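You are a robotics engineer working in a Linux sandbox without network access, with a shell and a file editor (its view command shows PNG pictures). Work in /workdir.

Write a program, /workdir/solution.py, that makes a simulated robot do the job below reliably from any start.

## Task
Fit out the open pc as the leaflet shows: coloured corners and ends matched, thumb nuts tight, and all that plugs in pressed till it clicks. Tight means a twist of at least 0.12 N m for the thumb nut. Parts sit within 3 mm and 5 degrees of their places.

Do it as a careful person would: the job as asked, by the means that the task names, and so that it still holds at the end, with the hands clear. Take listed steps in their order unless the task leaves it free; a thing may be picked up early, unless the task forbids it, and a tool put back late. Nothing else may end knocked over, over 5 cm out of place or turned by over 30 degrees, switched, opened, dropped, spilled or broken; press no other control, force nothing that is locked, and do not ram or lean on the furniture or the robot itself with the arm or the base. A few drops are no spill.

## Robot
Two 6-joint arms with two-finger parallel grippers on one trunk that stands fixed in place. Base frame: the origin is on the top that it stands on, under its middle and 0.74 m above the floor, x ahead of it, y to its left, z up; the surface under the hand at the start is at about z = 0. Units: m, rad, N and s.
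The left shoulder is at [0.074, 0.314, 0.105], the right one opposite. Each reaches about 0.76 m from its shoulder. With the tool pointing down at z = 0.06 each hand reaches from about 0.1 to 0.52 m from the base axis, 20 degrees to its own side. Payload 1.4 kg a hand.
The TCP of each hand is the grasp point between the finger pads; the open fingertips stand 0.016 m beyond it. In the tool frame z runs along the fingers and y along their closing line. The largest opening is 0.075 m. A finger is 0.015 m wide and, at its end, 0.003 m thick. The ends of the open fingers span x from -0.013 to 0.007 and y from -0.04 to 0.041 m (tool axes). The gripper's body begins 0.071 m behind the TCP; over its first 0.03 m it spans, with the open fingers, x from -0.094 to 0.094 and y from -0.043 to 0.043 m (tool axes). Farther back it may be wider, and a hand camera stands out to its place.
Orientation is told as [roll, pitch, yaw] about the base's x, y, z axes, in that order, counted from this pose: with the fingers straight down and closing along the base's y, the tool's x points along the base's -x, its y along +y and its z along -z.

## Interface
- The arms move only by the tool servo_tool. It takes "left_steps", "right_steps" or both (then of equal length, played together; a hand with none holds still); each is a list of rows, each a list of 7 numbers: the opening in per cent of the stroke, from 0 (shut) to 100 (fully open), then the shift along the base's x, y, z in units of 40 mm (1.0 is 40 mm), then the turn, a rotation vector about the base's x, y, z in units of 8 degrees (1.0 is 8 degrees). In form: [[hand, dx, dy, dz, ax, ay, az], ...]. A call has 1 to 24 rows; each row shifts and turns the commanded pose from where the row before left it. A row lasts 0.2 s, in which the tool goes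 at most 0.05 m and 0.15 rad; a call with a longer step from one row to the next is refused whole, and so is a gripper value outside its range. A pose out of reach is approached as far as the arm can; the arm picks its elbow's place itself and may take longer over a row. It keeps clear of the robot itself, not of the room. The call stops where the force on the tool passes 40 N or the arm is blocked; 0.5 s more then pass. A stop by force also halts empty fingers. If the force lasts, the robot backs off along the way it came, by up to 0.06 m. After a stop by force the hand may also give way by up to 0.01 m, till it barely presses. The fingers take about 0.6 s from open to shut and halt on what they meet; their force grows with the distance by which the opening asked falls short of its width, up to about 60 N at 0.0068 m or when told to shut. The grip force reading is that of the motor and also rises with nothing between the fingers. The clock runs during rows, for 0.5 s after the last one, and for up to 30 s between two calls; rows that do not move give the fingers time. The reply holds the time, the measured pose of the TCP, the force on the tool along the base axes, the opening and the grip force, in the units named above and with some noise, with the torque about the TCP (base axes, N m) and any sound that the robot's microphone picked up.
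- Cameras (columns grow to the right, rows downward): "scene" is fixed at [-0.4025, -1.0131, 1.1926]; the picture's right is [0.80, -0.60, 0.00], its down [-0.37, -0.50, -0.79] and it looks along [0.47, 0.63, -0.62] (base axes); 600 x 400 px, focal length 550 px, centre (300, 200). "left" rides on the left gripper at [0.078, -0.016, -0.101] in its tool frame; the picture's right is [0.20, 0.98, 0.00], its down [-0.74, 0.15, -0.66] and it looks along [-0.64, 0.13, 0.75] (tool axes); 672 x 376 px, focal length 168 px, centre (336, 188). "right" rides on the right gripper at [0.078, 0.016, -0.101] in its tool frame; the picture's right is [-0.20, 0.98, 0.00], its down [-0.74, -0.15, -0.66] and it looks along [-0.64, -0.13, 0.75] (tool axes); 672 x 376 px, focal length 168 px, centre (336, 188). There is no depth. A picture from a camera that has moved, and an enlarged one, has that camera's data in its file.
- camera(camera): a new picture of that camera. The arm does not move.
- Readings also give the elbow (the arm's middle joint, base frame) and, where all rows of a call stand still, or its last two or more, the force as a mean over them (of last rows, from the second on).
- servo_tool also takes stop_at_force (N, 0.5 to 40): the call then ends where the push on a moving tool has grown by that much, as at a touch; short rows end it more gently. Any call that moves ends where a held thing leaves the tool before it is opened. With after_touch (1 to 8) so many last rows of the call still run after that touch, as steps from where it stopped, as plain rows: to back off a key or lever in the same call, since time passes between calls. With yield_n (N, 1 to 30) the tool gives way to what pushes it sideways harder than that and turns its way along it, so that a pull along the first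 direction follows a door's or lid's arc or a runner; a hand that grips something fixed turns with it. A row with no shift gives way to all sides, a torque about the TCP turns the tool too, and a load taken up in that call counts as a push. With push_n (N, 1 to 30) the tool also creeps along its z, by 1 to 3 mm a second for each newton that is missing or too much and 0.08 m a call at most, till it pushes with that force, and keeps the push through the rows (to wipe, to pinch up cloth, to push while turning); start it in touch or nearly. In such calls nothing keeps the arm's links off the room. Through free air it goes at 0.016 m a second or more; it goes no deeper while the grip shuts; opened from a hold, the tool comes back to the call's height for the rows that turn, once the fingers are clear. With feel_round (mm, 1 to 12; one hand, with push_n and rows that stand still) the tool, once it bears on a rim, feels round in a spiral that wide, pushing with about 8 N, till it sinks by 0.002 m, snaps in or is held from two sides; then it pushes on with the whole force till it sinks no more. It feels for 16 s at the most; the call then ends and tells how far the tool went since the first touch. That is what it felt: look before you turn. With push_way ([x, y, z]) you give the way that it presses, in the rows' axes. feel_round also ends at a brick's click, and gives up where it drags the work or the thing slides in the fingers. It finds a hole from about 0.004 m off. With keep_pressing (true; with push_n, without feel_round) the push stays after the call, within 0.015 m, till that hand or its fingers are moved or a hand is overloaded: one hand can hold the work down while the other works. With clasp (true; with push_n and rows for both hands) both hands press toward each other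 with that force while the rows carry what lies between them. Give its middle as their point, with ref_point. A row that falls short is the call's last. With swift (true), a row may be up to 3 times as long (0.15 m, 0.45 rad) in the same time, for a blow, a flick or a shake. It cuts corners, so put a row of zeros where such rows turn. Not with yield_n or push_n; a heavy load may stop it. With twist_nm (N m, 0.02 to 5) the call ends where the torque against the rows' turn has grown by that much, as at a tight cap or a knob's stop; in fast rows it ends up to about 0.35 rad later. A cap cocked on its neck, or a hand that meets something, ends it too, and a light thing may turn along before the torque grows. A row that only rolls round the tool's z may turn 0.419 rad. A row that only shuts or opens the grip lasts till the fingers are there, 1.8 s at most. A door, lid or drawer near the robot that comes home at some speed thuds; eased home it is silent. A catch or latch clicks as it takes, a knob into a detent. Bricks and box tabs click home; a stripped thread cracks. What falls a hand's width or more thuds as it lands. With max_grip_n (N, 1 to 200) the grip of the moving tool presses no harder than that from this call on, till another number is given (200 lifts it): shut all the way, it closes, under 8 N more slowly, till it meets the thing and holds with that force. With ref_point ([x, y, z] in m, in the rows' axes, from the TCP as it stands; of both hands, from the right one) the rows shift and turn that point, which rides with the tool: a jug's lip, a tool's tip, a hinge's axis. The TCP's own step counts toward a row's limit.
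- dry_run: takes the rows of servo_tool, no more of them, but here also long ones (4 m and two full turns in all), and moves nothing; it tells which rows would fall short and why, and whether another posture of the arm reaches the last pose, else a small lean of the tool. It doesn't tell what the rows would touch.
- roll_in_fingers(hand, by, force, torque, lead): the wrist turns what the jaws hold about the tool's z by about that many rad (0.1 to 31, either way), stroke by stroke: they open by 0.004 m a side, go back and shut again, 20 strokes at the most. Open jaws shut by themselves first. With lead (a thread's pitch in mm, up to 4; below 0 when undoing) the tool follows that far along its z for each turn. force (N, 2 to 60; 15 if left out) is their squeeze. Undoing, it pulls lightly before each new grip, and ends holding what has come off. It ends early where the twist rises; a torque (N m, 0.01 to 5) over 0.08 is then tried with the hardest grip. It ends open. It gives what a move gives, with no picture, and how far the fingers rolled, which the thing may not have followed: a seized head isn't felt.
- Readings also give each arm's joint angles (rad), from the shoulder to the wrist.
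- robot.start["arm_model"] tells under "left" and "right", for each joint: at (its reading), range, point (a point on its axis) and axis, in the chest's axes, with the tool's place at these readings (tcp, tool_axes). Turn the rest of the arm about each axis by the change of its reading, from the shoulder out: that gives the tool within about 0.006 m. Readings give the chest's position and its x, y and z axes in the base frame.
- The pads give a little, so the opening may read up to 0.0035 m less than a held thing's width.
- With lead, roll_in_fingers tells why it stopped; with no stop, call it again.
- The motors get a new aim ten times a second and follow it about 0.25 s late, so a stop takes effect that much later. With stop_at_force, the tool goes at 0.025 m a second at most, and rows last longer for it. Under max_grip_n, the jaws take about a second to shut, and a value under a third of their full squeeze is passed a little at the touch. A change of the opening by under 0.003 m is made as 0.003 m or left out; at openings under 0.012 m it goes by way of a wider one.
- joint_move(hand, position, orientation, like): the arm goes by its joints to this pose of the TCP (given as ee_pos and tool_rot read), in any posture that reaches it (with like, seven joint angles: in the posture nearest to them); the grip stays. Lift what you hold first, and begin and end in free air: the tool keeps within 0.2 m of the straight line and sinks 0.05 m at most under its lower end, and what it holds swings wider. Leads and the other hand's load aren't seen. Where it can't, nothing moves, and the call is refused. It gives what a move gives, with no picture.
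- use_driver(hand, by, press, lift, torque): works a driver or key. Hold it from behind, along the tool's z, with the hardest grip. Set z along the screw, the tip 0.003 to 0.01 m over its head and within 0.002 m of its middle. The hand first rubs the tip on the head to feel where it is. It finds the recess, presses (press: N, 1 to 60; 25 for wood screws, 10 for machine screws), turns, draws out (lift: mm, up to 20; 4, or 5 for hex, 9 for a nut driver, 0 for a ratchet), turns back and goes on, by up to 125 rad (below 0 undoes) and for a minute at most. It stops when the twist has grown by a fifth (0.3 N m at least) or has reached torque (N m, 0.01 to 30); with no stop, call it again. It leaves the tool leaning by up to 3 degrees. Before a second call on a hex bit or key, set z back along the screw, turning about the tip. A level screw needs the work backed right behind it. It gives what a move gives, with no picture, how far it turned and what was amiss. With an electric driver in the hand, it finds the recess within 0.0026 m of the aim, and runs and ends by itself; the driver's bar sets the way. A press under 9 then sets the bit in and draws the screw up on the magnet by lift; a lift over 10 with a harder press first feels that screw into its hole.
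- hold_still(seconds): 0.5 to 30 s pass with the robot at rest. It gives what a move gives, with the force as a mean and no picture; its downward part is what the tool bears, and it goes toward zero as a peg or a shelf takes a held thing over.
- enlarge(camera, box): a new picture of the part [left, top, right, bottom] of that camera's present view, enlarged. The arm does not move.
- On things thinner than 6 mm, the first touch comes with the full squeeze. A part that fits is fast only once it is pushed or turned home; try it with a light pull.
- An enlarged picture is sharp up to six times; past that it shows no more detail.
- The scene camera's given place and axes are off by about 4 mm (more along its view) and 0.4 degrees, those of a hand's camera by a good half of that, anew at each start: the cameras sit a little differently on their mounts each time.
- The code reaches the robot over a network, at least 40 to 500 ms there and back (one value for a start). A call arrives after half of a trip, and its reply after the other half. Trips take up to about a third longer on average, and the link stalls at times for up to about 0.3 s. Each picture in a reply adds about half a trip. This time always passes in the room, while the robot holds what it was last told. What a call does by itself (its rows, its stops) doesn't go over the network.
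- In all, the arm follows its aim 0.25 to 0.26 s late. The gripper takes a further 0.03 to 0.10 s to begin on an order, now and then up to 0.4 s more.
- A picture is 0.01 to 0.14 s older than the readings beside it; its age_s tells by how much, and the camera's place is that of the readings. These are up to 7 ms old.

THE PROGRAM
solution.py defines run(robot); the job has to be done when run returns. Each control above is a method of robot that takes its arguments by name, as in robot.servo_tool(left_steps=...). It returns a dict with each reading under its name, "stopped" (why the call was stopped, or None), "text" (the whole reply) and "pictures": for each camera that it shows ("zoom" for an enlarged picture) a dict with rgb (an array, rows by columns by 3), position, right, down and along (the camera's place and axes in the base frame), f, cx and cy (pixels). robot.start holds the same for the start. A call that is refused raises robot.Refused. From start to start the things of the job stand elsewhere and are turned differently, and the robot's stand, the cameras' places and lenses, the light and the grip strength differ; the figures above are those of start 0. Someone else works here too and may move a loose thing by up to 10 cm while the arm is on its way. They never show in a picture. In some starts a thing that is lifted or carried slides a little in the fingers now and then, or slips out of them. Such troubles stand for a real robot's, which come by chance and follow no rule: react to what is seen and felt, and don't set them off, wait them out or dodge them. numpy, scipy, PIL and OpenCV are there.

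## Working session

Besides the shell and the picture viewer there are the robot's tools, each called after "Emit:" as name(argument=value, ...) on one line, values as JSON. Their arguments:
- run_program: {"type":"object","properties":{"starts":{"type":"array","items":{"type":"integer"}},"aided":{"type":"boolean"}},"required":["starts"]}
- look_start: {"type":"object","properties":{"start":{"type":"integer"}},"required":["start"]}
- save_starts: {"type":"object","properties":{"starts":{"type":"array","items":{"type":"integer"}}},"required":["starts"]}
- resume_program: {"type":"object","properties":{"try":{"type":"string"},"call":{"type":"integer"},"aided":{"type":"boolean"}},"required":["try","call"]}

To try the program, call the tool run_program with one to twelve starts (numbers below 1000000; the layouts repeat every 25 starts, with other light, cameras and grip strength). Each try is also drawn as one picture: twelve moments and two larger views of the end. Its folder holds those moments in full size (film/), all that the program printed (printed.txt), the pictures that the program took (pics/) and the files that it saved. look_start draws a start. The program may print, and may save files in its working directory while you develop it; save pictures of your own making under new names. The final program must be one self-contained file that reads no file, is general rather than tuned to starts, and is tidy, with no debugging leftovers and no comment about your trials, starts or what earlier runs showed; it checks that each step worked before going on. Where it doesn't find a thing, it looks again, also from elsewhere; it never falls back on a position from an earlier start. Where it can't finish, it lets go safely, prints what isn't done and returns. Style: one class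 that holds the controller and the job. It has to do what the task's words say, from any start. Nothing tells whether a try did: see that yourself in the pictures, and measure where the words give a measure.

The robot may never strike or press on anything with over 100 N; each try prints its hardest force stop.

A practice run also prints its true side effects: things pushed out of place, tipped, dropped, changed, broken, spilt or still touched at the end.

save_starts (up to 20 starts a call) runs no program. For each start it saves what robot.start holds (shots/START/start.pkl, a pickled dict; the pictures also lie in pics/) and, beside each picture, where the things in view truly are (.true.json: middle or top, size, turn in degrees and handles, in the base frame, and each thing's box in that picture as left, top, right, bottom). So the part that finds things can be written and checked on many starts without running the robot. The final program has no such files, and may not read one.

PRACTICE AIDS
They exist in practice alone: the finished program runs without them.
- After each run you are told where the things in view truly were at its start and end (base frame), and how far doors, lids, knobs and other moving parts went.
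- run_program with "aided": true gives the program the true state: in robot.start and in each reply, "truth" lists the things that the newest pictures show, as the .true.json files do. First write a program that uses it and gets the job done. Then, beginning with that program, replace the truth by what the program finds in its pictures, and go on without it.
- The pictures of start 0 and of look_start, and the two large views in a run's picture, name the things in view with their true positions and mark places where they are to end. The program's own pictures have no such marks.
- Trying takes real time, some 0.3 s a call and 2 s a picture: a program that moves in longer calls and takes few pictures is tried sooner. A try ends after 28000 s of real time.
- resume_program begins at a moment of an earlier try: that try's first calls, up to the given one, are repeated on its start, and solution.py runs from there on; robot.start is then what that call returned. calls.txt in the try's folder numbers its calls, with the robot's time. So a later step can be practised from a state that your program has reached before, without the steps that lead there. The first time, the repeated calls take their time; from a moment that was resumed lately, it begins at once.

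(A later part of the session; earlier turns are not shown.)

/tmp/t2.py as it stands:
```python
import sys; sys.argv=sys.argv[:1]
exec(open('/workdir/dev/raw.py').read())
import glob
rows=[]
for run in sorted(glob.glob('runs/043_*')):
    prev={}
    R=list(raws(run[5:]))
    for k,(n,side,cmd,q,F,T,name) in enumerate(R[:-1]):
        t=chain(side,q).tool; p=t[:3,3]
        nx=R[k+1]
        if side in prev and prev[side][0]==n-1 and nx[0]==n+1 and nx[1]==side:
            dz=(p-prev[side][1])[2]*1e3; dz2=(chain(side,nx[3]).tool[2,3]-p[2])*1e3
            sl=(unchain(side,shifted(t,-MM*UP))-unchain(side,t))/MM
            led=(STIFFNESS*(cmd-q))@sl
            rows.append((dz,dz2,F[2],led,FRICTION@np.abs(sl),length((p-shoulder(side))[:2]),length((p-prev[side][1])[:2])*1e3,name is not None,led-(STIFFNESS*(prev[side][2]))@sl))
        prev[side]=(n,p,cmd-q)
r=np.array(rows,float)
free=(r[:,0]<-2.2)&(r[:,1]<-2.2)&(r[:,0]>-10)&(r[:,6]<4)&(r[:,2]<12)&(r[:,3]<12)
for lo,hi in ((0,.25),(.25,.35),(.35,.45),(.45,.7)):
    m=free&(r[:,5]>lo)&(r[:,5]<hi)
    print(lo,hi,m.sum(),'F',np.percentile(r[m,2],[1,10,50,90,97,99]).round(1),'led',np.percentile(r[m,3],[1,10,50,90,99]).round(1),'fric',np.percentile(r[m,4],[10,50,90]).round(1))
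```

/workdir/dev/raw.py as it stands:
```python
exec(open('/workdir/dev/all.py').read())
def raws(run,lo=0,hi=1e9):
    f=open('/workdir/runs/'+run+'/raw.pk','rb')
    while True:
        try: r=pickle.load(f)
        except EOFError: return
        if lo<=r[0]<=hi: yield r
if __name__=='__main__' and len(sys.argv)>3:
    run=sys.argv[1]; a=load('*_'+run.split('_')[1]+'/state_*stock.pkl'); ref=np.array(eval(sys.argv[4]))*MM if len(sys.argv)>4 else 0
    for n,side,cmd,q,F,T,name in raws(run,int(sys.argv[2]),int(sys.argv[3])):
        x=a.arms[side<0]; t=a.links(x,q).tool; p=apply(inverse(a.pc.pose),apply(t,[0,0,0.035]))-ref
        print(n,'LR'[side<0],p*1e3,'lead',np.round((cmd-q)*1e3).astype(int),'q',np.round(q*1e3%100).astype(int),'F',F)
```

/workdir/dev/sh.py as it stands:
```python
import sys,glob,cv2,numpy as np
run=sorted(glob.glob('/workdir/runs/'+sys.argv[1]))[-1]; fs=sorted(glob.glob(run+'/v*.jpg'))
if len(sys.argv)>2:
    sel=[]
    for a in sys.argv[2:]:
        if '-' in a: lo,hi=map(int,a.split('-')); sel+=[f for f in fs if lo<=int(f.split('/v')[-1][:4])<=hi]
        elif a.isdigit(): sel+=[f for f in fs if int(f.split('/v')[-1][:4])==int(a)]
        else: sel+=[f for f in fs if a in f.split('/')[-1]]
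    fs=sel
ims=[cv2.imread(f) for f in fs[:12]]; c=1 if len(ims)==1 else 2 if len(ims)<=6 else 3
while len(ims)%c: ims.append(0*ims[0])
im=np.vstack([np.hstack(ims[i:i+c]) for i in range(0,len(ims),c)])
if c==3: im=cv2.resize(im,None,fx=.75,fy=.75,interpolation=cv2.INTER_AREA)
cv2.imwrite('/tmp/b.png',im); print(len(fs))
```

```bash
cd /workdir && cat exp/t2.py; grep -l CRASH runs/056_*/log.txt; wc -l src/*.py
```

```text
def go(robot):
    a=known(robot)
    if a.start_no in (79,80,81,67,77):
        Assembler.tighten=lambda s,n: True
        return job(a,[0,1,2],330,500)
    if a.start_no in (72,73,76):
        k=a.kinds[6]; real=Assembler.touch_down; n=[0]
        def biased(s,hands,place,seen,peck):
            n[0]+=1; first=n[0]==1
            if first: seen=shifted(seen,seen[:3,X]*(1.5*MM if s.start_no!=73 else -1.5*MM))
            l=real(s,hands,place,seen,peck)
            if first: l.on_rim=not l.entered; hands[0].load.drifts=[]
            return l
        Assembler.touch_down=biased
    return job(a,[6,7,(9,0)],330,460)
def run(robot):
    quietly(lambda: go(robot))
   103 src/a_head.py
    96 src/b_solids.py
   235 src/c_models.py
   240 src/d_vision.py
   360 src/d_vision2.py
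   237 src/e_arm.py
    55 src/f_map.py
    55 src/f_plan.py
   323 src/g_robot.py
   147 src/h_calib.py
   151 src/i_find.py
   253 src/j_plan.py
    96 src/k_work.py
   208 src/l_look.py
   382 src/m_hand.py
   119 src/n_job.py
  3060 total
```

```bash
cd /workdir && cat src/m_hand.py
```

```text
    # ------------------------------------------------------------ handling the parts

    def grasp(self, arm, part, grip):
        """Shuts the fingers and checks that the part is between them."""
        opening = arm.opening
        for _ in range(3):
            self.grip(arm, 0)
            if arm.width < grip.width:
                break
        trace('closed width %.1f for %.1f' % (arm.width / MM, grip.width / MM), level=1 if abs(arm.width - grip.width + MM) > MM else 2)  #dbg
        widest = max(grip.width, grip.opening - 2 * SLACK) + (4.5 * MM if grip.width > 0.02 else 2.5 * MM)
        if self.other(arm).load:
            widest = grip.width + 1.5 * MM
        if not max(grip.width - 5.5 * MM, 0.6 * MM if grip.width > THIN else -MM) < arm.width < widest:
            self.grip(arm, opening)
            self.miss(part, "was missed by the fingers")
        arm.load = Record(part=part, pose=inverse(grip.pose), width=grip.width, sure=False, refused=False, found=0, drifts=[])

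    def miss(self, part, why):
        """Gives up a try at a part; after two of them it is looked for anew."""
        part.misses += 1
        if part.misses > 1 and not any(arm.load for arm in self.arms):
            self.lose(part, why, doubted=True)
        raise Trouble(f"the {part.kind.name} {why}")

    def release(self, arm):
        load, arm.load = arm.load, None
        load.part.pose = self.tool(arm) @ load.pose
        self.grip(arm, max(load.width, arm.width) + 2 * SLACK)

    def way_in(self, arm, part, tool):
        """The shift back from a grip on a part along which the open hand comes to it most freely."""
        upward = unit(UP - tool[:3, Y] * tool[Z, Y])
        ways = unit(np.array([upward, upward - tool[:3, Z], -tool[:3, Z]]))
        shifts = ways[:, None] * np.linspace(0.25, 1, 7)[:, None] * HOVER
        tools = shifted(tool, shifts.reshape(-1, 3))
        joints = self.solve(arm, tools)
        room = np.minimum(self.room(arm, joints, arm.opening),
                          room_to_hand(apply(inverse(tools) @ part.pose, part.kind.skin), arm.opening).min(1))
        reached = np.minimum.accumulate(self.reach(arm, joints).reshape(3, -1) > 0.015, 1)
        worth = np.minimum(np.minimum.accumulate(room.reshape(3, -1), 1), 3.5 * MM) + 0.1 * shifts[..., Z]
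        return shifts.reshape(-1, 3)[np.where(reached, worth, -1).argmax()]

    def take(self, arm, part, grip):
        """Picks a part up, unless a close look shows it to lie otherwise."""
        self.chart()
        self.park(self.other(arm))
        self.grip(arm, grip.opening)
        self.chart(part)
        back = self.way_in(arm, part, part.pose @ grip.approach)
        self.chart()
        self.go_near(arm, shifted(part.pose @ grip.approach, back))
        lay = self.inspect(arm, part)
        if lay is None:
            return
        self.chart(part)
        tool = lay @ grip.approach
        self.steer(arm, shifted(tool, 0.75 * back), 1.5 * MM)
        tips = apply(part.pose @ grip.approach, fingertips(arm.opening))
        low = apply(part.pose, part.kind.skin)[:, Z].max() < tips[:, Z].min() + 0.014
        beyond = 4 * MM * (low and room_over(self.levels, tips, 9).min() < 4 * MM)
        if self.creep(arm, shifted(tool, -beyond * unit(back)), 8 * MM) > 3.5 * MM + beyond:
            self.miss(part, "could not be got at")
        if beyond:
            self.relax(arm)
        self.grasp(arm, part, grip)
        self.withdraw(arm, HOVER * UP, 3)
        if arm.width > grip.width + 1.5 * MM:
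            arm.load.pose = inverse(grip.approach)
        self.check_load(arm)
        if grip.width <= THIN:
            view = self.look_over(arm, part.shape, lay, 0.02)
            if fit([view], part.shape, lay, doubt(1, 2), self.scene()).found > arm.load.found:
                self.creep(arm, tool, 8 * MM)
                self.release(arm)
                self.miss(part, "did not come up")
        part.misses = 0

    def shove(self, arm, part, tool, shift):
        """Sets the shut fingertips down in this pose and slides a part along with them, unless it lies otherwise."""
        self.chart()
        self.park(self.other(arm))
        self.grip(arm, 0)
        before = part.pose
        self.go_near(arm, shifted(tool, 0.5 * HOVER * UP))
        lay = self.inspect(arm, part)
        if lay is None:
            return
        tool = shifted(tool, apply(lay, part.shape.middle) - apply(before, part.shape.middle))
        if self.creep(arm, shifted(tool, -7 * MM * UP), 5 * MM) > 11 * MM:
            self.miss(part, "could not be got at")
        start = self.tool(arm)
        joints = self.solve(arm, shifted(start, np.linspace(0, 1, 9)[:, None] * shift))
        leads = FRICTION / STIFFNESS * np.tanh(np.gradient(joints, axis=0) / 0.003)
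        leads += deflection(arm.side, joints, 2 * unit(shift) - 4 * UP)
        try:
            self.glide(arm, joints + leads, 0.15)
        finally:
            trace('shoved', (self.tool(arm) - start)[:3, 3] / MM, 'of', shift / MM, 'F', arm.force)  #dbg
            part.pose = shifted(part.pose, (self.tool(arm) - start)[:3, 3] * [1, 1, 0])
        self.relax(arm)
        self.withdraw(arm, 1.5 * HOVER * UP, 3)
        self.inspect(arm, part)

    def set_down(self, arm, frame):
        """Stands the held part on the table."""
        self.chart()
        self.park(self.other(arm))
        self.go_near(arm, shifted(frame @ inverse(arm.load.pose), 0.5 * HOVER * UP))
        self.check_load(arm)
        if self.creep(arm, shifted(frame @ inverse(arm.load.pose), -4 * MM * UP), 5 * MM) > 11 * MM:
            raise Trouble(f"something lies where the {arm.load.part.kind.name} was to be set down")
        self.relax(arm)
        self.release(arm)
        self.withdraw(arm, HOVER * UP)

    def put_down(self, arm):
        """Lays the held part on the table, on a side of its own if the grip allows."""
        load, part = arm.load, arm.load.part
        self.chart()
        part.kind = tumbled(part.kind)
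        hanging = spin(Y, np.array([-30, 0, 30]) * DEG) @ DOWNWARD @ load.pose[:3, :3]
        turns = spin(Z, np.arange(8)[:, None] * 45 * DEG) @ np.r_[part.kind.rests, hanging]
        points = apply(pose(turns.reshape(-1, 3, 3)), part.shape.skin)
        feet = np.c_[points.mean(1)[:, :2], points[..., Z].min(1)]
        spots = self.free_spots(length(part.shape.high - part.shape.low) / 2, 5, least=-1)
        frames = pose(turns.reshape(-1, 3, 3), spots[:, None] - feet).reshape(-1, 4, 4)
        shaky = 10 * (np.arange(turns.shape[1]) >= len(part.kind.rests)) + 60 * np.ptp(points[:turns.shape[1], :, Z], axis=1)
        costs = self.rate_picks(arm, part.kind, frames, grip_of(load)).reshape(-1, len(shaky)) + shaky
        if np.isinf(costs.min()):
            raise Trouble(f"there is no place to put the {part.kind.name} down")
        self.set_down(arm, frames[costs.argmin()])

    def hand_over(self, giver, joints, grip):
        """Passes the held part to the other hand."""
        taker, part = self.other(giver), giver.load.part
        self.chart()
        self.park(taker)
        wider = as_grips([(grip.pose, grip.width + 0.01, 0)])
        room = min(room_between(grip_of(giver.load), wider).min(),
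                   room_to_hand(apply(inverse(grip.pose), part.kind.skin), wider.opening[0]).min())
        self.grip(taker, wider.opening[0] if room > MM else grip.opening)
        self.go_near(giver, self.links(giver, joints).tool)
        before = giver.load.pose
        self.fit_load(giver, self.load_views(giver), [])
        if not giver.load.sure:
            return self.show_load(giver)
        if length(apply(giver.load.pose @ grip.pose, PAD) - apply(before @ grip.pose, PAD)) > 6 * MM:
            return
        frame = self.feel_load(giver)
        offer = joined(part.shape, [(fingers_shape(round(giver.width, 4)), inverse(giver.load.pose))])
        points = np.r_[part.shape.skin, apply(inverse(giver.load.pose), [[0, 0, -0.02], [0, 0, TIP]])]
        self.go_near(taker, frame @ grip.pose @ BACK)
        for back in (0.6, 0):
            self.feel_load(giver)
            view = self.look_at(taker, apply(frame, points), 0.02)
            del view.own[1]
            spread = about(pose(position=-part.shape.middle), doubt(0.6, 3 if back else 1.5))
            seen = home_in([view], offer, frame, spread, [], self.random, 0.3)
            trace('offer found %.2f' % seen.found, steps(frame, seen.pose))  #dbg
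            shot([view], offer, seen.pose, [], 'offer')  #dbg
            if seen.found > 0.2:
                frame = seen.pose
            elif not back:
                raise Trouble(f"the {taker.name} hand could not make out the {part.kind.name}")
            if self.creep(taker, frame @ grip.pose @ pose(position=[0, 0, -back * HOVER]), 8 * MM) > 3 * MM:
                raise Trouble(f"the {taker.name} hand could not get at the {part.kind.name}")
        self.grasp(taker, part, grip)
        self.release(giver)
        self.withdraw(giver, -HOVER * self.tool(giver)[:3, Z])
        self.glide(giver, self.route(giver, self.parking(giver)) or [giver.joints])
        self.check_load(taker)

    def insert(self, arm, seat):
        """Brings the held part over its seat and fits it, unless a look shows that its grip won't do."""
        load, part, kind = arm.load, arm.load.part, arm.load.part.kind
        self.chart()
        if load.refused:
            return self.show_load(arm)
        self.park(self.other(arm))
        turn = self.rate_seats(arm, kind, self.seat_poses(kind, seat), grip_of(load)).argmin()
        place = pose(position=seat) @ kind.turns[turn]
        self.go_near(arm, holding(load, self.pc.pose @ place, kind.entry + 0.012))
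        hands = self.post_witness(arm, part.shape, shifted(self.pc.pose @ place, kind.entry * UP))
        seen = self.sight_seat(hands, place)
        if not load.sure:
            return self.show_load(arm)
        if not self.can_seat(arm, place):
            return
        self.steer(arm, holding(load, seen, kind.entry + 0.007), 1.5 * MM)
        clicks = self.clicks
        seen = self.push_home(hands, place)
        self.release(arm)
        part.pose = self.pc.pose @ place @ inverse(seen) @ part.pose
        self.withdraw(arm, 0.7 * HOVER * UP, 3)
        if kind.clicks and self.clicks <= clicks:
            self.lose(part, "came out again")
        height = 0 if kind.clicks else self.check_seated(hands, part, place)
        part.seat, part.pose = seat, shifted(self.pc.pose @ place, (height if kind.proud else 0) * UP)

    def can_seat(self, arm, place):
        """Tells whether the hand has the reach and the room to bring its load, as it now sits, into this place."""
        return self.rate_seats(arm, arm.load.part.kind, (self.pc.pose @ place)[None], grip_of(arm.load)).min() < np.inf

    def lodging(self, arm, seen, margin=0):
        """How high the held part stands over its place as seen, and whether it has entered that or is squarely on its rim."""
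        load, kind = arm.load, arm.load.part.kind
        local = inverse(seen) @ self.tool(arm) @ load.pose
        height, aside = apply(local, kind.shape.foot)[:, Z].max(), length(local[:2, 3])
        near = kind.proud - (6 if kind.clicks else 3) * MM < height < kind.entry + 2.5 * MM
        near &= aside < (2.5 if kind.round else 3.5) * MM + margin
        entered = near and height < 0.65 * kind.entry + 0.2 * kind.proud
        square = abs(local[X, 3]) < kind.snug * (1 + len(load.drifts) / 8)
        trace('  seen', steps(seen, self.tool(arm) @ arm.load.pose), 'height %.1f' % (height / MM), 'F', arm.force, 'in' if entered else 'rim' if near and square else 'askew' if near else '')  #dbg
        return Record(seen=seen, height=height, entered=entered, on_rim=near and square and not entered)

    def touch_down(self, hands, place, seen, peck):
        """Lowers the held part till it touches, allowing for how it has drifted on that way before; gives its lodging."""
        arm, load, clicks = hands[0], hands[0].load, self.clicks
        kind = load.part.kind
        beside = lambda frame: (self.tool(arm) @ load.pose - frame)[:3, 3] * [1, 1, 0]
        peck = peck * spin(Z, self.random.uniform(0, 2 * math.pi))[:, X] * [math.isinf(kind.snug), 1, 0]
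        aim = shifted(seen, seen[:3, :3] @ peck - sum(load.drifts) / (len(load.drifts) + 1))
        self.steer(arm, holding(load, aim, kind.entry + 0.003), 0.5 * MM, [1, 1, 0.25])
        self.creep(arm, holding(load, aim, -3 * MM), 3 * MM)
        trace('touch aimed', (aim - seen)[:2, 3] / MM, 'click' if self.clicks > clicks else '')  #dbg
        felt, drift = self.lodging(arm, seen), beside(aim) - beside(seen) / 2
        if self.clicks > clicks:
            return felt
        seen = self.sight_seat(hands, place)
        load.drifts.append(np.clip(drift + beside(seen) / 2, -2.5 * MM, 2.5 * MM))
        return self.lodging(arm, seen, 3 * MM * (kind.round and felt.entered))

    def push_home(self, hands, place):
        """Feels the held part into its place and presses it; gives the place as the hand's readings have it."""
        arm, load, clicks, vain = hands[0], hands[0].load, self.clicks, 0
        kind, seen = load.part.kind, self.sight_seat(hands, place)
        for peck in PECKS:
            lodged = self.touch_down(hands, place, seen, peck)
            if self.clicks <= clicks and kind.force > FEEL and lodged.on_rim:
                self.feel_in(arm)
                if self.clicks <= clicks:
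                    lodged = self.lodging(arm, self.sight_seat(hands, place))
            seen = lodged.seen
            if self.clicks > clicks:
                break
            if load.found < 0.2 and not kind.clicks:
                raise Trouble(f"the {kind.name} has shifted in the fingers")
            if lodged.entered or (lodged.on_rim and peck and kind.entry < 0.01):
                miss = (seen - self.tool(arm) @ load.pose)[:3, 3] * [1, 1, 0]
                self.press(arm, kind.force, 3 * miss / max(length(miss), 0.8 * MM), clicks)
                if self.clicks > clicks or not kind.clicks:
                    return seen
                vain += 1
            else:
                self.relax(arm)
                vain += lodged.height > kind.entry + 2.5 * MM
            self.lift_out(arm, kind.entry - min(lodged.height, kind.entry))
            if self.clicks <= clicks:
                seen = self.sight_seat(hands, place)
            if self.clicks > clicks or vain > 1 or not self.can_seat(arm, place):
                break
        if self.clicks <= clicks:
            load.refused = True
            raise Trouble(f"the {kind.name} does not go home")
        self.press(arm, 0.6 * kind.force, np.zeros(3), self.clicks)
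        return seen

    def pull(self, arm, forces):
        """Pulls the held part upward with one force after the other; tells whether it came free or clicked home."""
        joints, start, clicks = arm.joints, self.tool(arm), self.clicks
        for force in forces:
            halted = self.ease(arm, joints + deflection(arm.side, joints, force * UP), 2)["halt"]
            gave = self.clicks > clicks or (arm.force[Z] > -7 and (self.tool(arm) - start)[Z, 3] > 7 * MM)
            trace('   pull', force, 'moved', (self.tool(arm) - start)[:3, 3] / MM, 'F', arm.force, 'gave' if gave else '')  #dbg
            if halted or gave:
                break
        self.relax(arm)
        return gave

    def hold_down(self, arm, point):
        """Bears on the PC near a point with the shut fingertips, if there is a way to."""
        try:
            self.grip(arm, 0)
            tool = self.plan_hold(arm, point)
            self.go_near(arm, tool)
            self.creep(arm, shifted(tool, -0.024 * UP), 6 * MM)
            self.ease(arm, arm.joints + deflection(arm.side, arm.joints, -HOLD * UP), 2)
            trace('holding down', (self.tool(arm) - tool)[:3, 3] / MM, 'F', arm.force, 'at', apply(inverse(self.pc.pose) @ tool, TIP * UP) / MM, 'tilt %.0f' % (math.acos(-tool[Z, Z]) / DEG))  #dbg
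        except self.mishaps as trouble:
            print(f"The PC is not held down: {trouble}.")
            isinstance(trouble, (ValueError, IndexError)) and print('CRASH', _tb.format_exc()[-1200:])  #dbg

    def lift_out(self, arm, depth):
        """Lifts the held part from this depth out of its seat; where it sticks, the other hand holds the PC down."""
        other, part, clicks = self.other(arm), arm.load.part, self.clicks
        if depth < MM or not part.kind.clicks:
            self.withdraw(arm, (depth + 4 * MM) * UP, 2)
        elif not self.pull(arm, [12]):
            self.hold_down(other, part.pose[:3, 3])
            gave = self.pull(arm, [17, 22, 26, 30, 34, 38])
            self.relax(other)
            self.withdraw(other, 0.5 * HOVER * UP)
            if not gave:
                self.release(arm)
                raise Impasse(f"the {part.kind.name} is stuck half way in its seat")
            if self.clicks <= clicks:
                raise Trouble(f"the {part.kind.name} jammed and was drawn out again")

    # ------------------------------------------------------------ the thumb nuts

    def plan_strokes(self, nut):
        """The arm that can turn a nut farthest in one grip, and the tool's poses on that stroke in the nut's axes."""
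        self.chart(nut)
        turns = pose(spin(Z, np.arange(0, -360, -10) * DEG), [0, 0, 0.0295])
        best = Record(worth=0)
        for arm, tilt in itertools.product(self.arms, range(0, 41, 8)):
            grips = turns @ pose(spin(Y, -tilt * DEG) @ DOWNWARD) @ pose(position=[0, 0, -TIP])
            costs = self.rate(arm, self.pc.pose @ pose(position=nut.seat) @ grips, np.full(36, 0.016), np.full(36, 0.033), 0.02)
            order = np.roll(np.arange(36), -costs.argmax())
            run = max(np.split(order, np.nonzero(np.isinf(costs[order]))[0]), key=len)[1:]
            run = run[max(len(run) - 18, 0) // 2:][:18]
            worth = (len(run) - 1) * (1 - tilt / 55) - costs[run].mean() if len(run) > 3 else 0
            if worth > best.worth:
                best = Record(worth=worth, arm=arm, grips=grips[run])
        if best.worth == 0:
            raise Trouble("no way was found to turn the thumb nut")
        trace('strokes', best.arm.name, 'tilt %.0f' % (math.acos(-best.grips[0][Z, Z]) / DEG), 'run', len(best.grips))  #dbg
        return best.arm, best.grips

    def stroke(self, arm, tools, twist):
        """Grips a nut, turns it through these poses and goes back open; gives the angle and whether the twist stopped it."""
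        start, joints = self.tool(arm), self.solve(arm, tools)
        if length((tools[0] - start)[:3, 3] * [1, 1, 0.7]) > 2.5 * MM:
            self.steer(arm, tools[0], 1.5 * MM, [1, 1, 0.6])
        leads = np.linspace(1, 1.5, len(joints))[:, None] * deflection(arm.side, joints, -2.5 * UP)
        leads[-1] = 0
        arm.opening = 0
        reply = self.send(arm, np.r_[[arm.aim], self.paced(arm, (joints + leads)[1:])], twist_nm=twist)
        tight, width, end = "torque" in str(reply["halt"]), arm.width, self.tool(arm)
        reached = length(gap(tools, end)[:, :3]).argmin()
        trace('stroke %.0f' % (length(gap(start, end)[:3]) / DEG), 'w %.1f tq' % (width / MM), arm.torque[2] * 1e3, 'F', arm.force, (start - tools[0])[:3, 3] / MM, (end - tools[reached])[:3, 3] / MM, 'tight' if tight else reply['halt'] or '', level=1.5)  #dbg
        if not tight:
            self.unhindered(arm, reply)
        if abs(width - 0.0155) > 3 * MM:
            raise Trouble("the fingers missed the thumb nut")
        arm.opening = 0.033
        back = self.solve(arm, shifted(tools[reached::-1], np.minimum(np.arange(reached, -1, -1), 2)[:, None] * MM * UP))
        self.unhindered(arm, self.send(arm, np.r_[[arm.aim], self.paced(arm, back + arm.trim)], 1))
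        if reached > 2:
            self.learn(arm, tools[0])
        return length(gap(start, end)[:3]), tight

    def tighten(self, nut):
        """Screws a nut down on its stud; tells whether it is tight."""
        arm, grips = self.plan_strokes(nut)
        place = pose(position=nut.seat)
        left = max(gap(self.pc.pose @ place, nut.pose)[5], 0)
        self.chart()
        self.park(self.other(arm))
        self.grip(arm, 0.033)
        self.go_near(arm, shifted(self.pc.pose @ place @ grips[0], (left + 0.018) * UP))
        seen = self.as_read(self.seat_views([arm], nut, place)[0], place)
        tools = lambda: shifted(seen, max(left, 0) * UP) @ grips
        stops = 0
        try:
            if self.creep(arm, tools()[0], 8 * MM) > 4 * MM:
                raise Trouble("the fingers met something over the thumb nut")
            while stops < 2 and left > -3 * MM:
                angle, tight = self.stroke(arm, tools(), TIGHT if left > -MM else 0.8 * TIGHT)
                left -= PITCH * max(angle, 0.5) / (2 * math.pi)
                stops = stops + 1 if tight else 0
        finally:
            self.grip(arm, 0.033)
        trace('tightened: left %.1f stops %d' % (left / MM, stops))  #dbg
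        self.withdraw(arm, 0.7 * HOVER * UP)
        nut.pose = shifted(self.pc.pose @ place, max(left, 0) * UP)
        hands = self.post_witness(arm, nut.shape, nut.pose)
        height = self.check_seated(hands, nut, place)
        nut.pose = shifted(self.pc.pose @ place, max(height, 0) * UP)
        return height < 1.8 * MM and stops == 2
```

```bash
cd /workdir && cat src/l_look.py; ls runs/056_start77 runs/056_start77/film | head -60
```

```text
    # ------------------------------------------------------------ looking closely

    def look_over(self, arm, shape, frame, spare):
        return self.look_at(arm, apply(frame, shape.bulk[0].points), spare)

    def post_witness(self, arm, shape, frame):
        """Brings the other hand to where its camera sees a shape from the side; gives a list of the hands that see it."""
        other, links = self.other(arm), self.links(arm, arm.joints)
        points = apply(frame, shape.skin[::len(shape.skin) // 20 + 1])
        middle = points.mean(0)
        joints = self.viewpoints(other, np.tile(middle, (6000, 1)), (0.18, 0.55), 0.35 if middle[Z] < 0.1 else -0.2)[:400]
        sights = (self.links(other, joints).tool @ other.mount)[:, :3, 3] - middle
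        lines = points + np.geomspace(0.008, 0.16, 8)[:, None, None, None] * unit(sights)[:, None]
        free = (room_over(self.levels, lines) >= 0) & (room_along(*links.points[2:4], lines) > 0.04)
        tool = frame @ inverse(arm.load.pose) if arm.load else links.tool
        free &= room_beside(hand_solids(arm.side, round(arm.width, 3)), apply(inverse(tool), lines)) > 0
        parallax = length(np.cross(unit(sights), unit((links.tool @ arm.mount)[:3, 3] - middle)))
        worth = free.all(0).mean(1) * parallax * (0.7 + np.abs(unit(sights) @ links.tool[:3, Y]))
        worth /= np.maximum(length(sights), 0.28)
        best = np.argsort(-worth)[:200]
        room = self.room_for(other, joints[best]) if len(best) else worth
        costs = np.where(room > 0.04, -worth[best] * np.minimum(room + 0.05, 0.12), np.inf)
        if any(self.visit(other, goal, 3) for goal in joints[best[cheapest(costs)[:4]]]):
            return [arm, other]
        trace('NO WITNESS', len(joints))  #dbg
        return [arm]

    def inspect(self, arm, part):
        """Tells from close by where a resting part is; gives its pose as this hand sees it, or None where it lies far off."""
        kind, before = part.kind, part.pose
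        look = lambda hands: self.prepare([self.look_over(hand, part.shape, before, 0.02) for hand in hands], [part])
        views, others = look([arm]), self.scene([part])
        if unhidden(views[0], apply(before, part.shape.skin)) < 0.6:
            views += look(self.post_witness(arm, part.shape, before)[1:])
            self.park(self.other(arm))
        best = weigh(views, kind, before, others)
        rivals = [weigh(views, kind, bedded(kind, frame), others) for frame in mistakable(kind, before)]
        if best.merit < 0.3:
            near = lambda points: length(points - apply(before, part.shape.middle)) < 0.04
            rivals.append(detect(views, kind, near, self.present([part]), self.random) or best)
        best = max([best] + rivals, key=lambda seen: credit(kind, seen) * (1.07 if seen is best else 1))
        trace('inspect', kind.name, 'found %.2f merit %.2f' % (best.found, best.merit), steps(before, best.pose), 'at', best.pose[:3, 3] / MM, 'rivals', ' '.join('%.2f' % (credit(kind, r) / (credit(kind, best) + 1e-6)) for r in rivals))  #dbg
        shot(views, part.shape, best.pose, others, 'inspect')  #dbg
        frame = aligned(kind, bedded(kind, best.pose), before)
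        moved = length(apply(frame, part.shape.skin) - apply(before, part.shape.skin)).max()
        if best.merit < (0.13 if moved < 0.02 else 0.2):
            self.lose(part, "is not where it was", doubted=True)
        part.pose, part.merit = frame, best.merit
        if moved < 5 * MM:
            return shifted(part.pose, (apply(best.pose, part.shape.middle) - apply(part.pose, part.shape.middle)))
        return None

    def lose(self, part, why, doubted=False):
        """Strikes off a part's pose, so that it will be looked for, lying any way up."""
        part.last, part.pose, part.seat = apply(part.pose, part.shape.middle), None, None
        part.kind, part.misses = tumbled(part.kind), 0
        part.doubted += [part.last] * doubted
        raise Trouble(f"the {part.kind.name} {why}")

    def miss_load(self, arm):
        load, arm.load = arm.load, None
        load.part.pose = self.tool(arm) @ load.pose
        self.lose(load.part, "slipped out of the fingers")

    def feel_load(self, arm):
        """Checks that the part is still between the fingers; gives its pose."""
        if arm.load.width > THIN and arm.width < 0.6 * MM:
            self.miss_load(arm)
        arm.load.part.pose = self.tool(arm) @ arm.load.pose
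        return arm.load.part.pose

    def fit_load(self, arm, views, others):
        """Tells from these views, its own hand's first, how a part sits in the fingers; only two views show a great change."""
        load, tool = arm.load, views[0].tool
        shape, guess, spread = load.part.shape, tool @ load.pose, slack_of(load.pose)
        seen = fit(views, shape, guess, spread / 6, others, 5)
        if any(unhidden(view, apply(guess, shape.skin)) > 0.4 for view in self.prepare(views[1:])):
            wide = home_in(views, shape, guess, spread, others, self.random, 0.9, slack_of(load.pose, 4), 1.25 if load.sure else 1.1)
            great = length(apply(wide.pose, shape.skin) - apply(guess, shape.skin)).max() > 4 * MM
            if wide.found > (0.4 if great else CLEAR):
                seen, load.sure = wide, True
        trace('load', load.part.kind.name, 'views %d found %.2f width %.1f' % (len(views), seen.found, arm.width / MM), steps(pose(position=PAD), aligned(load.part.kind, inverse(tool) @ seen.pose, load.pose) @ inverse(load.pose) @ pose(position=PAD)))  #dbg
        shot(views, shape, seen.pose, others, 'load')  #dbg
        load.found = seen.found
        if seen.found > 0.2:
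            load.pose = aligned(load.part.kind, inverse(tool) @ seen.pose, load.pose)

    def load_views(self, arm):
        """Pictures of the held part in free air from its own hand and, if there is a place for that, the other."""
        shape, frame = arm.load.part.shape, self.feel_load(arm)
        hands = self.post_witness(arm, shape, frame)
        views = [self.look_over(arm, shape, self.feel_load(arm), 0.015)]
        for other in hands[1:]:
            fingers, tool = fingers_shape(round(arm.width, 4)), views[0].tool
            side = self.look_at(other, np.r_[apply(frame, shape.skin), apply(tool, fingers.skin)], 0.01)
            holder = side.own.pop(1)
            laid = register(side, fingers, tool, apply(tool, PAD), [(shape, frame)], self.random)
            if laid.found > 0.2:
                move_view(side, laid.shift)
                side.own.append(holder)
                views.append(side)
        return views

    def check_load(self, arm):
        """Looks how the part sits in the fingers, in free air, and from the side too if it shows badly."""
        self.fit_load(arm, [self.look_over(arm, arm.load.part.shape, self.feel_load(arm), 0.015)], self.scene())
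        if arm.load.found < 0.25 and arm.load.width > THIN:
            arm.load.sure = False
            self.fit_load(arm, self.load_views(arm), self.scene())

    def show_load(self, arm):
        """Holds the part up between the arms and weighs the ways in which it may sit; puts it down if none fits."""
        load, kind = arm.load, arm.load.part.kind
        options = self.solve(arm, meeting_poses(arm.side)[:600])
        options = options[np.argsort(length(options - arm.joints))[:100]]
        self.park(self.other(arm))
        self.travel(arm, options[np.minimum(self.room_for(arm, options), 0.06).argmax()])
        views = self.load_views(arm)
        self.fit_load(arm, views, [])
        swings = pose(position=PAD) @ pose(spin(Y, np.array([25, -25, 50, -50, 75, -75]) * DEG)) @ pose(position=-PAD)
        flips = [frame for frame in mistakable(kind, load.pose) if length(gap(load.pose, aligned(kind, frame, load.pose))[:3]) > 1]
        starts, tool = [load.pose, *(swings @ load.pose), *flips], views[0].tool
        fits = [fit(views, kind.shape, tool @ start, slack_of(start) * 2, [], 5) for start in starts]
        credits = np.array([seen.found * seen.count ** 0.35 for seen in fits])
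        credits[:1 + len(swings)] *= 0.93 if load.refused and kind.leans > 1 else 1.1
        credits[0] *= 1.05
        best = fits[credits.argmax()]
        trace('shown', kind.name, 'refused' * load.refused, 'found %.2f' % best.found, 'choice', credits.argmax(), ' '.join('%.2f' % c for c in credits / (credits.max() + 1e-9)))  #dbg
        shot(views, kind.shape, best.pose, [], 'shown')  #dbg
        if best.found > 0.2:
            load.pose = aligned(kind, inverse(tool) @ best.pose, load.pose)
        load.sure, load.refused = True, False
        if best.found < 0.2:
            self.put_down(arm)
            self.lose(load.part, "could not be made out in the fingers")

    def move_pc(self, frame):
        """Enters that the PC now stands at this pose, with all that is fitted in it."""
        trace('PC MOVED', steps(self.pc.pose, level(frame)))  #dbg
        shift = level(frame) @ inverse(self.pc.pose)
        for thing in [self.pc] + [thing for thing in self.things if thing.seat is not None]:
            thing.pose = shift @ thing.pose
        self.chart()

    def seat_views(self, hands, part, place):
        """Pictures of a part and its place in the PC from these hands, each laid onto what the part is fitted to."""
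        base = next((t for t in self.things if t.kind and t.kind.name == part.kind.base), self.pc)
        points = np.r_[apply(part.pose, part.shape.skin), apply(self.pc.pose @ place, np.c_[0.05 * np.array(SIGNS), np.zeros(4)])]
        views = []
        for hand in hands:
            view, middle = self.look_at(hand, points, 0.008), apply(self.pc.pose, place[:3, 3])
            eye = view.pose
            if not self.lay_onto(view, base, part, middle):
                if views:
                    break
                self.pc.astray = True
                raise Trouble(f"the seat of the {part.kind.name} could not be made out")
            drift, before = eye @ inverse(view.pose), self.pc.pose
            if not views and length((apply(drift, middle) - middle)[:2]) > 4 * MM:
                self.move_pc(drift @ before)
                move_view(view, self.pc.pose @ inverse(before))
            views.append(view)
        return views

    def lay_onto(self, view, base, part, point):
        """Lays a view onto a base or, where that leaves doubt, onto the PC with all in it; tells whether it could."""
        hiding = lambda *things: self.scene([part, *things]) + [(part.shape, part.pose)]
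        laid = register(view, base.shape, base.pose, point, hiding(base), self.random)
        if laid.found < 0.4 or length(laid.offset) > 4 * MM:
            fitted = [thing for thing in self.things if thing.seat is not None and thing is not part]
            whole = joined(self.pc.shape, [(thing.shape, inverse(self.pc.pose) @ thing.pose) for thing in fitted])
            rival = register(view, whole, self.pc.pose, point, hiding(self.pc, *fitted), self.random)
            if laid.found < CLEAR or (rival.merit > laid.merit and length(rival.offset - laid.offset) > 3 * MM):
                laid = rival
        if laid.found > 0.2:
            move_view(view, laid.shift)
        shot([view], base.shape, base.pose, hiding(base), 'base')  #dbg
        return laid.found > 0.2

    def as_read(self, view, place):
        """A place in the PC as the readings of the arm that took this view have it."""
        return self.links(view.arm, view.joints).tool @ inverse(view.tool) @ self.pc.pose @ place

    def sight_seat(self, hands, place):
        """Looks at the held part over its place; gives that as the first hand's readings have it."""
        arm = hands[0]
        self.feel_load(arm)
        views = self.seat_views(hands, arm.load.part, place)
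        self.fit_load(arm, views, self.scene())
        return self.as_read(views[0], place)

    def check_seated(self, hands, part, place):
        """Looks at a part that was let go in its place; tells by how much it stands too high."""
        views = self.seat_views(hands, part, place)
        others, shape, frame = self.scene([part]), part.shape, self.pc.pose @ place
        spread = about(pose(position=-shape.middle), doubt(1.5, 1.5))
        seen = home_in(views, shape, part.pose, spread, others, self.random, 0.4, 16 * spread, 1.2)
        part.pose = aligned(part.kind, seen.pose, frame)
        off = gap(frame, part.pose)
        trace('seated', part.kind.name, 'views %d found %.2f' % (len(views), seen.found), steps(frame, part.pose))  #dbg
        shot(views, shape, part.pose, others, 'seated')  #dbg
        if seen.found < 0.15:
            self.lose(part, "is not to be seen in its seat")
        if length(off[3:5]) > 3.5 * MM or length(off[:2]) > part.kind.slant or off[5] > part.kind.proud + 2.2 * MM:
            part.kind, part.seat = tumbled(part.kind), None
            raise Trouble(f"the {part.kind.name} does not sit well")
        return off[5]
runs/056_start77:
calls.txt
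film
film.png
log.txt
pics
printed.txt
raw.pk
solution.py
state_0053_after_0_0.pkl
state_0112_after_1_0.pkl
state_0191_after_2_0.pkl
state_0281_after_2_1.pkl
state_0342_after_2_2.pkl
state_0424_after_2_3.pkl
v0013_inspect0.jpg
v0022_load0.jpg
v0027_base0.jpg
v0028_base0.jpg
v0028_load0.jpg
v0028_load1.jpg
v0030_base0.jpg
v0031_base0.jpg
v0031_load0.jpg
v0031_load1.jpg
v0046_base0.jpg
v0047_base0.jpg
v0047_load0.jpg
v0047_load1.jpg
v0052_base0.jpg
v0053_base0.jpg
v0053_seated0.jpg
v0053_seated1.jpg
v0060_inspect0.jpg
v0068_load0.jpg
v0074_base0.jpg
v0075_base0.jpg
v0075_load0.jpg
v0075_load1.jpg
v0080_base0.jpg
v0081_base0.jpg
v0081_load0.jpg
v0081_load1.jpg
v0105_base0.jpg
v0106_base0.jpg
v0106_load0.jpg
v0106_load1.jpg
v0111_base0.jpg
v0112_base0.jpg
v0112_seated0.jpg
v0112_seated1.jpg
v0117_inspect0.jpg
v0130_load0.jpg
v0136_base0.jpg
v0137_base0.jpg
v0137_load0.jpg
v0137_load1.jpg
v0142_base0.jpg
v0143_base0.jpg
v0143_load0.jpg
```

```bash
cd /workdir && python3 dev/sh.py 056_start77 386 394 400 418 424; ls runs/056_start77/film
```

```text
14
00_0s.png
01_34s.png
02_74s.png
03_115s.png
04_163s.png
05_231s.png
06_292s.png
07_405s.png
08_566s.png
09_700s.png
10_825s.png
11_931s.png
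```

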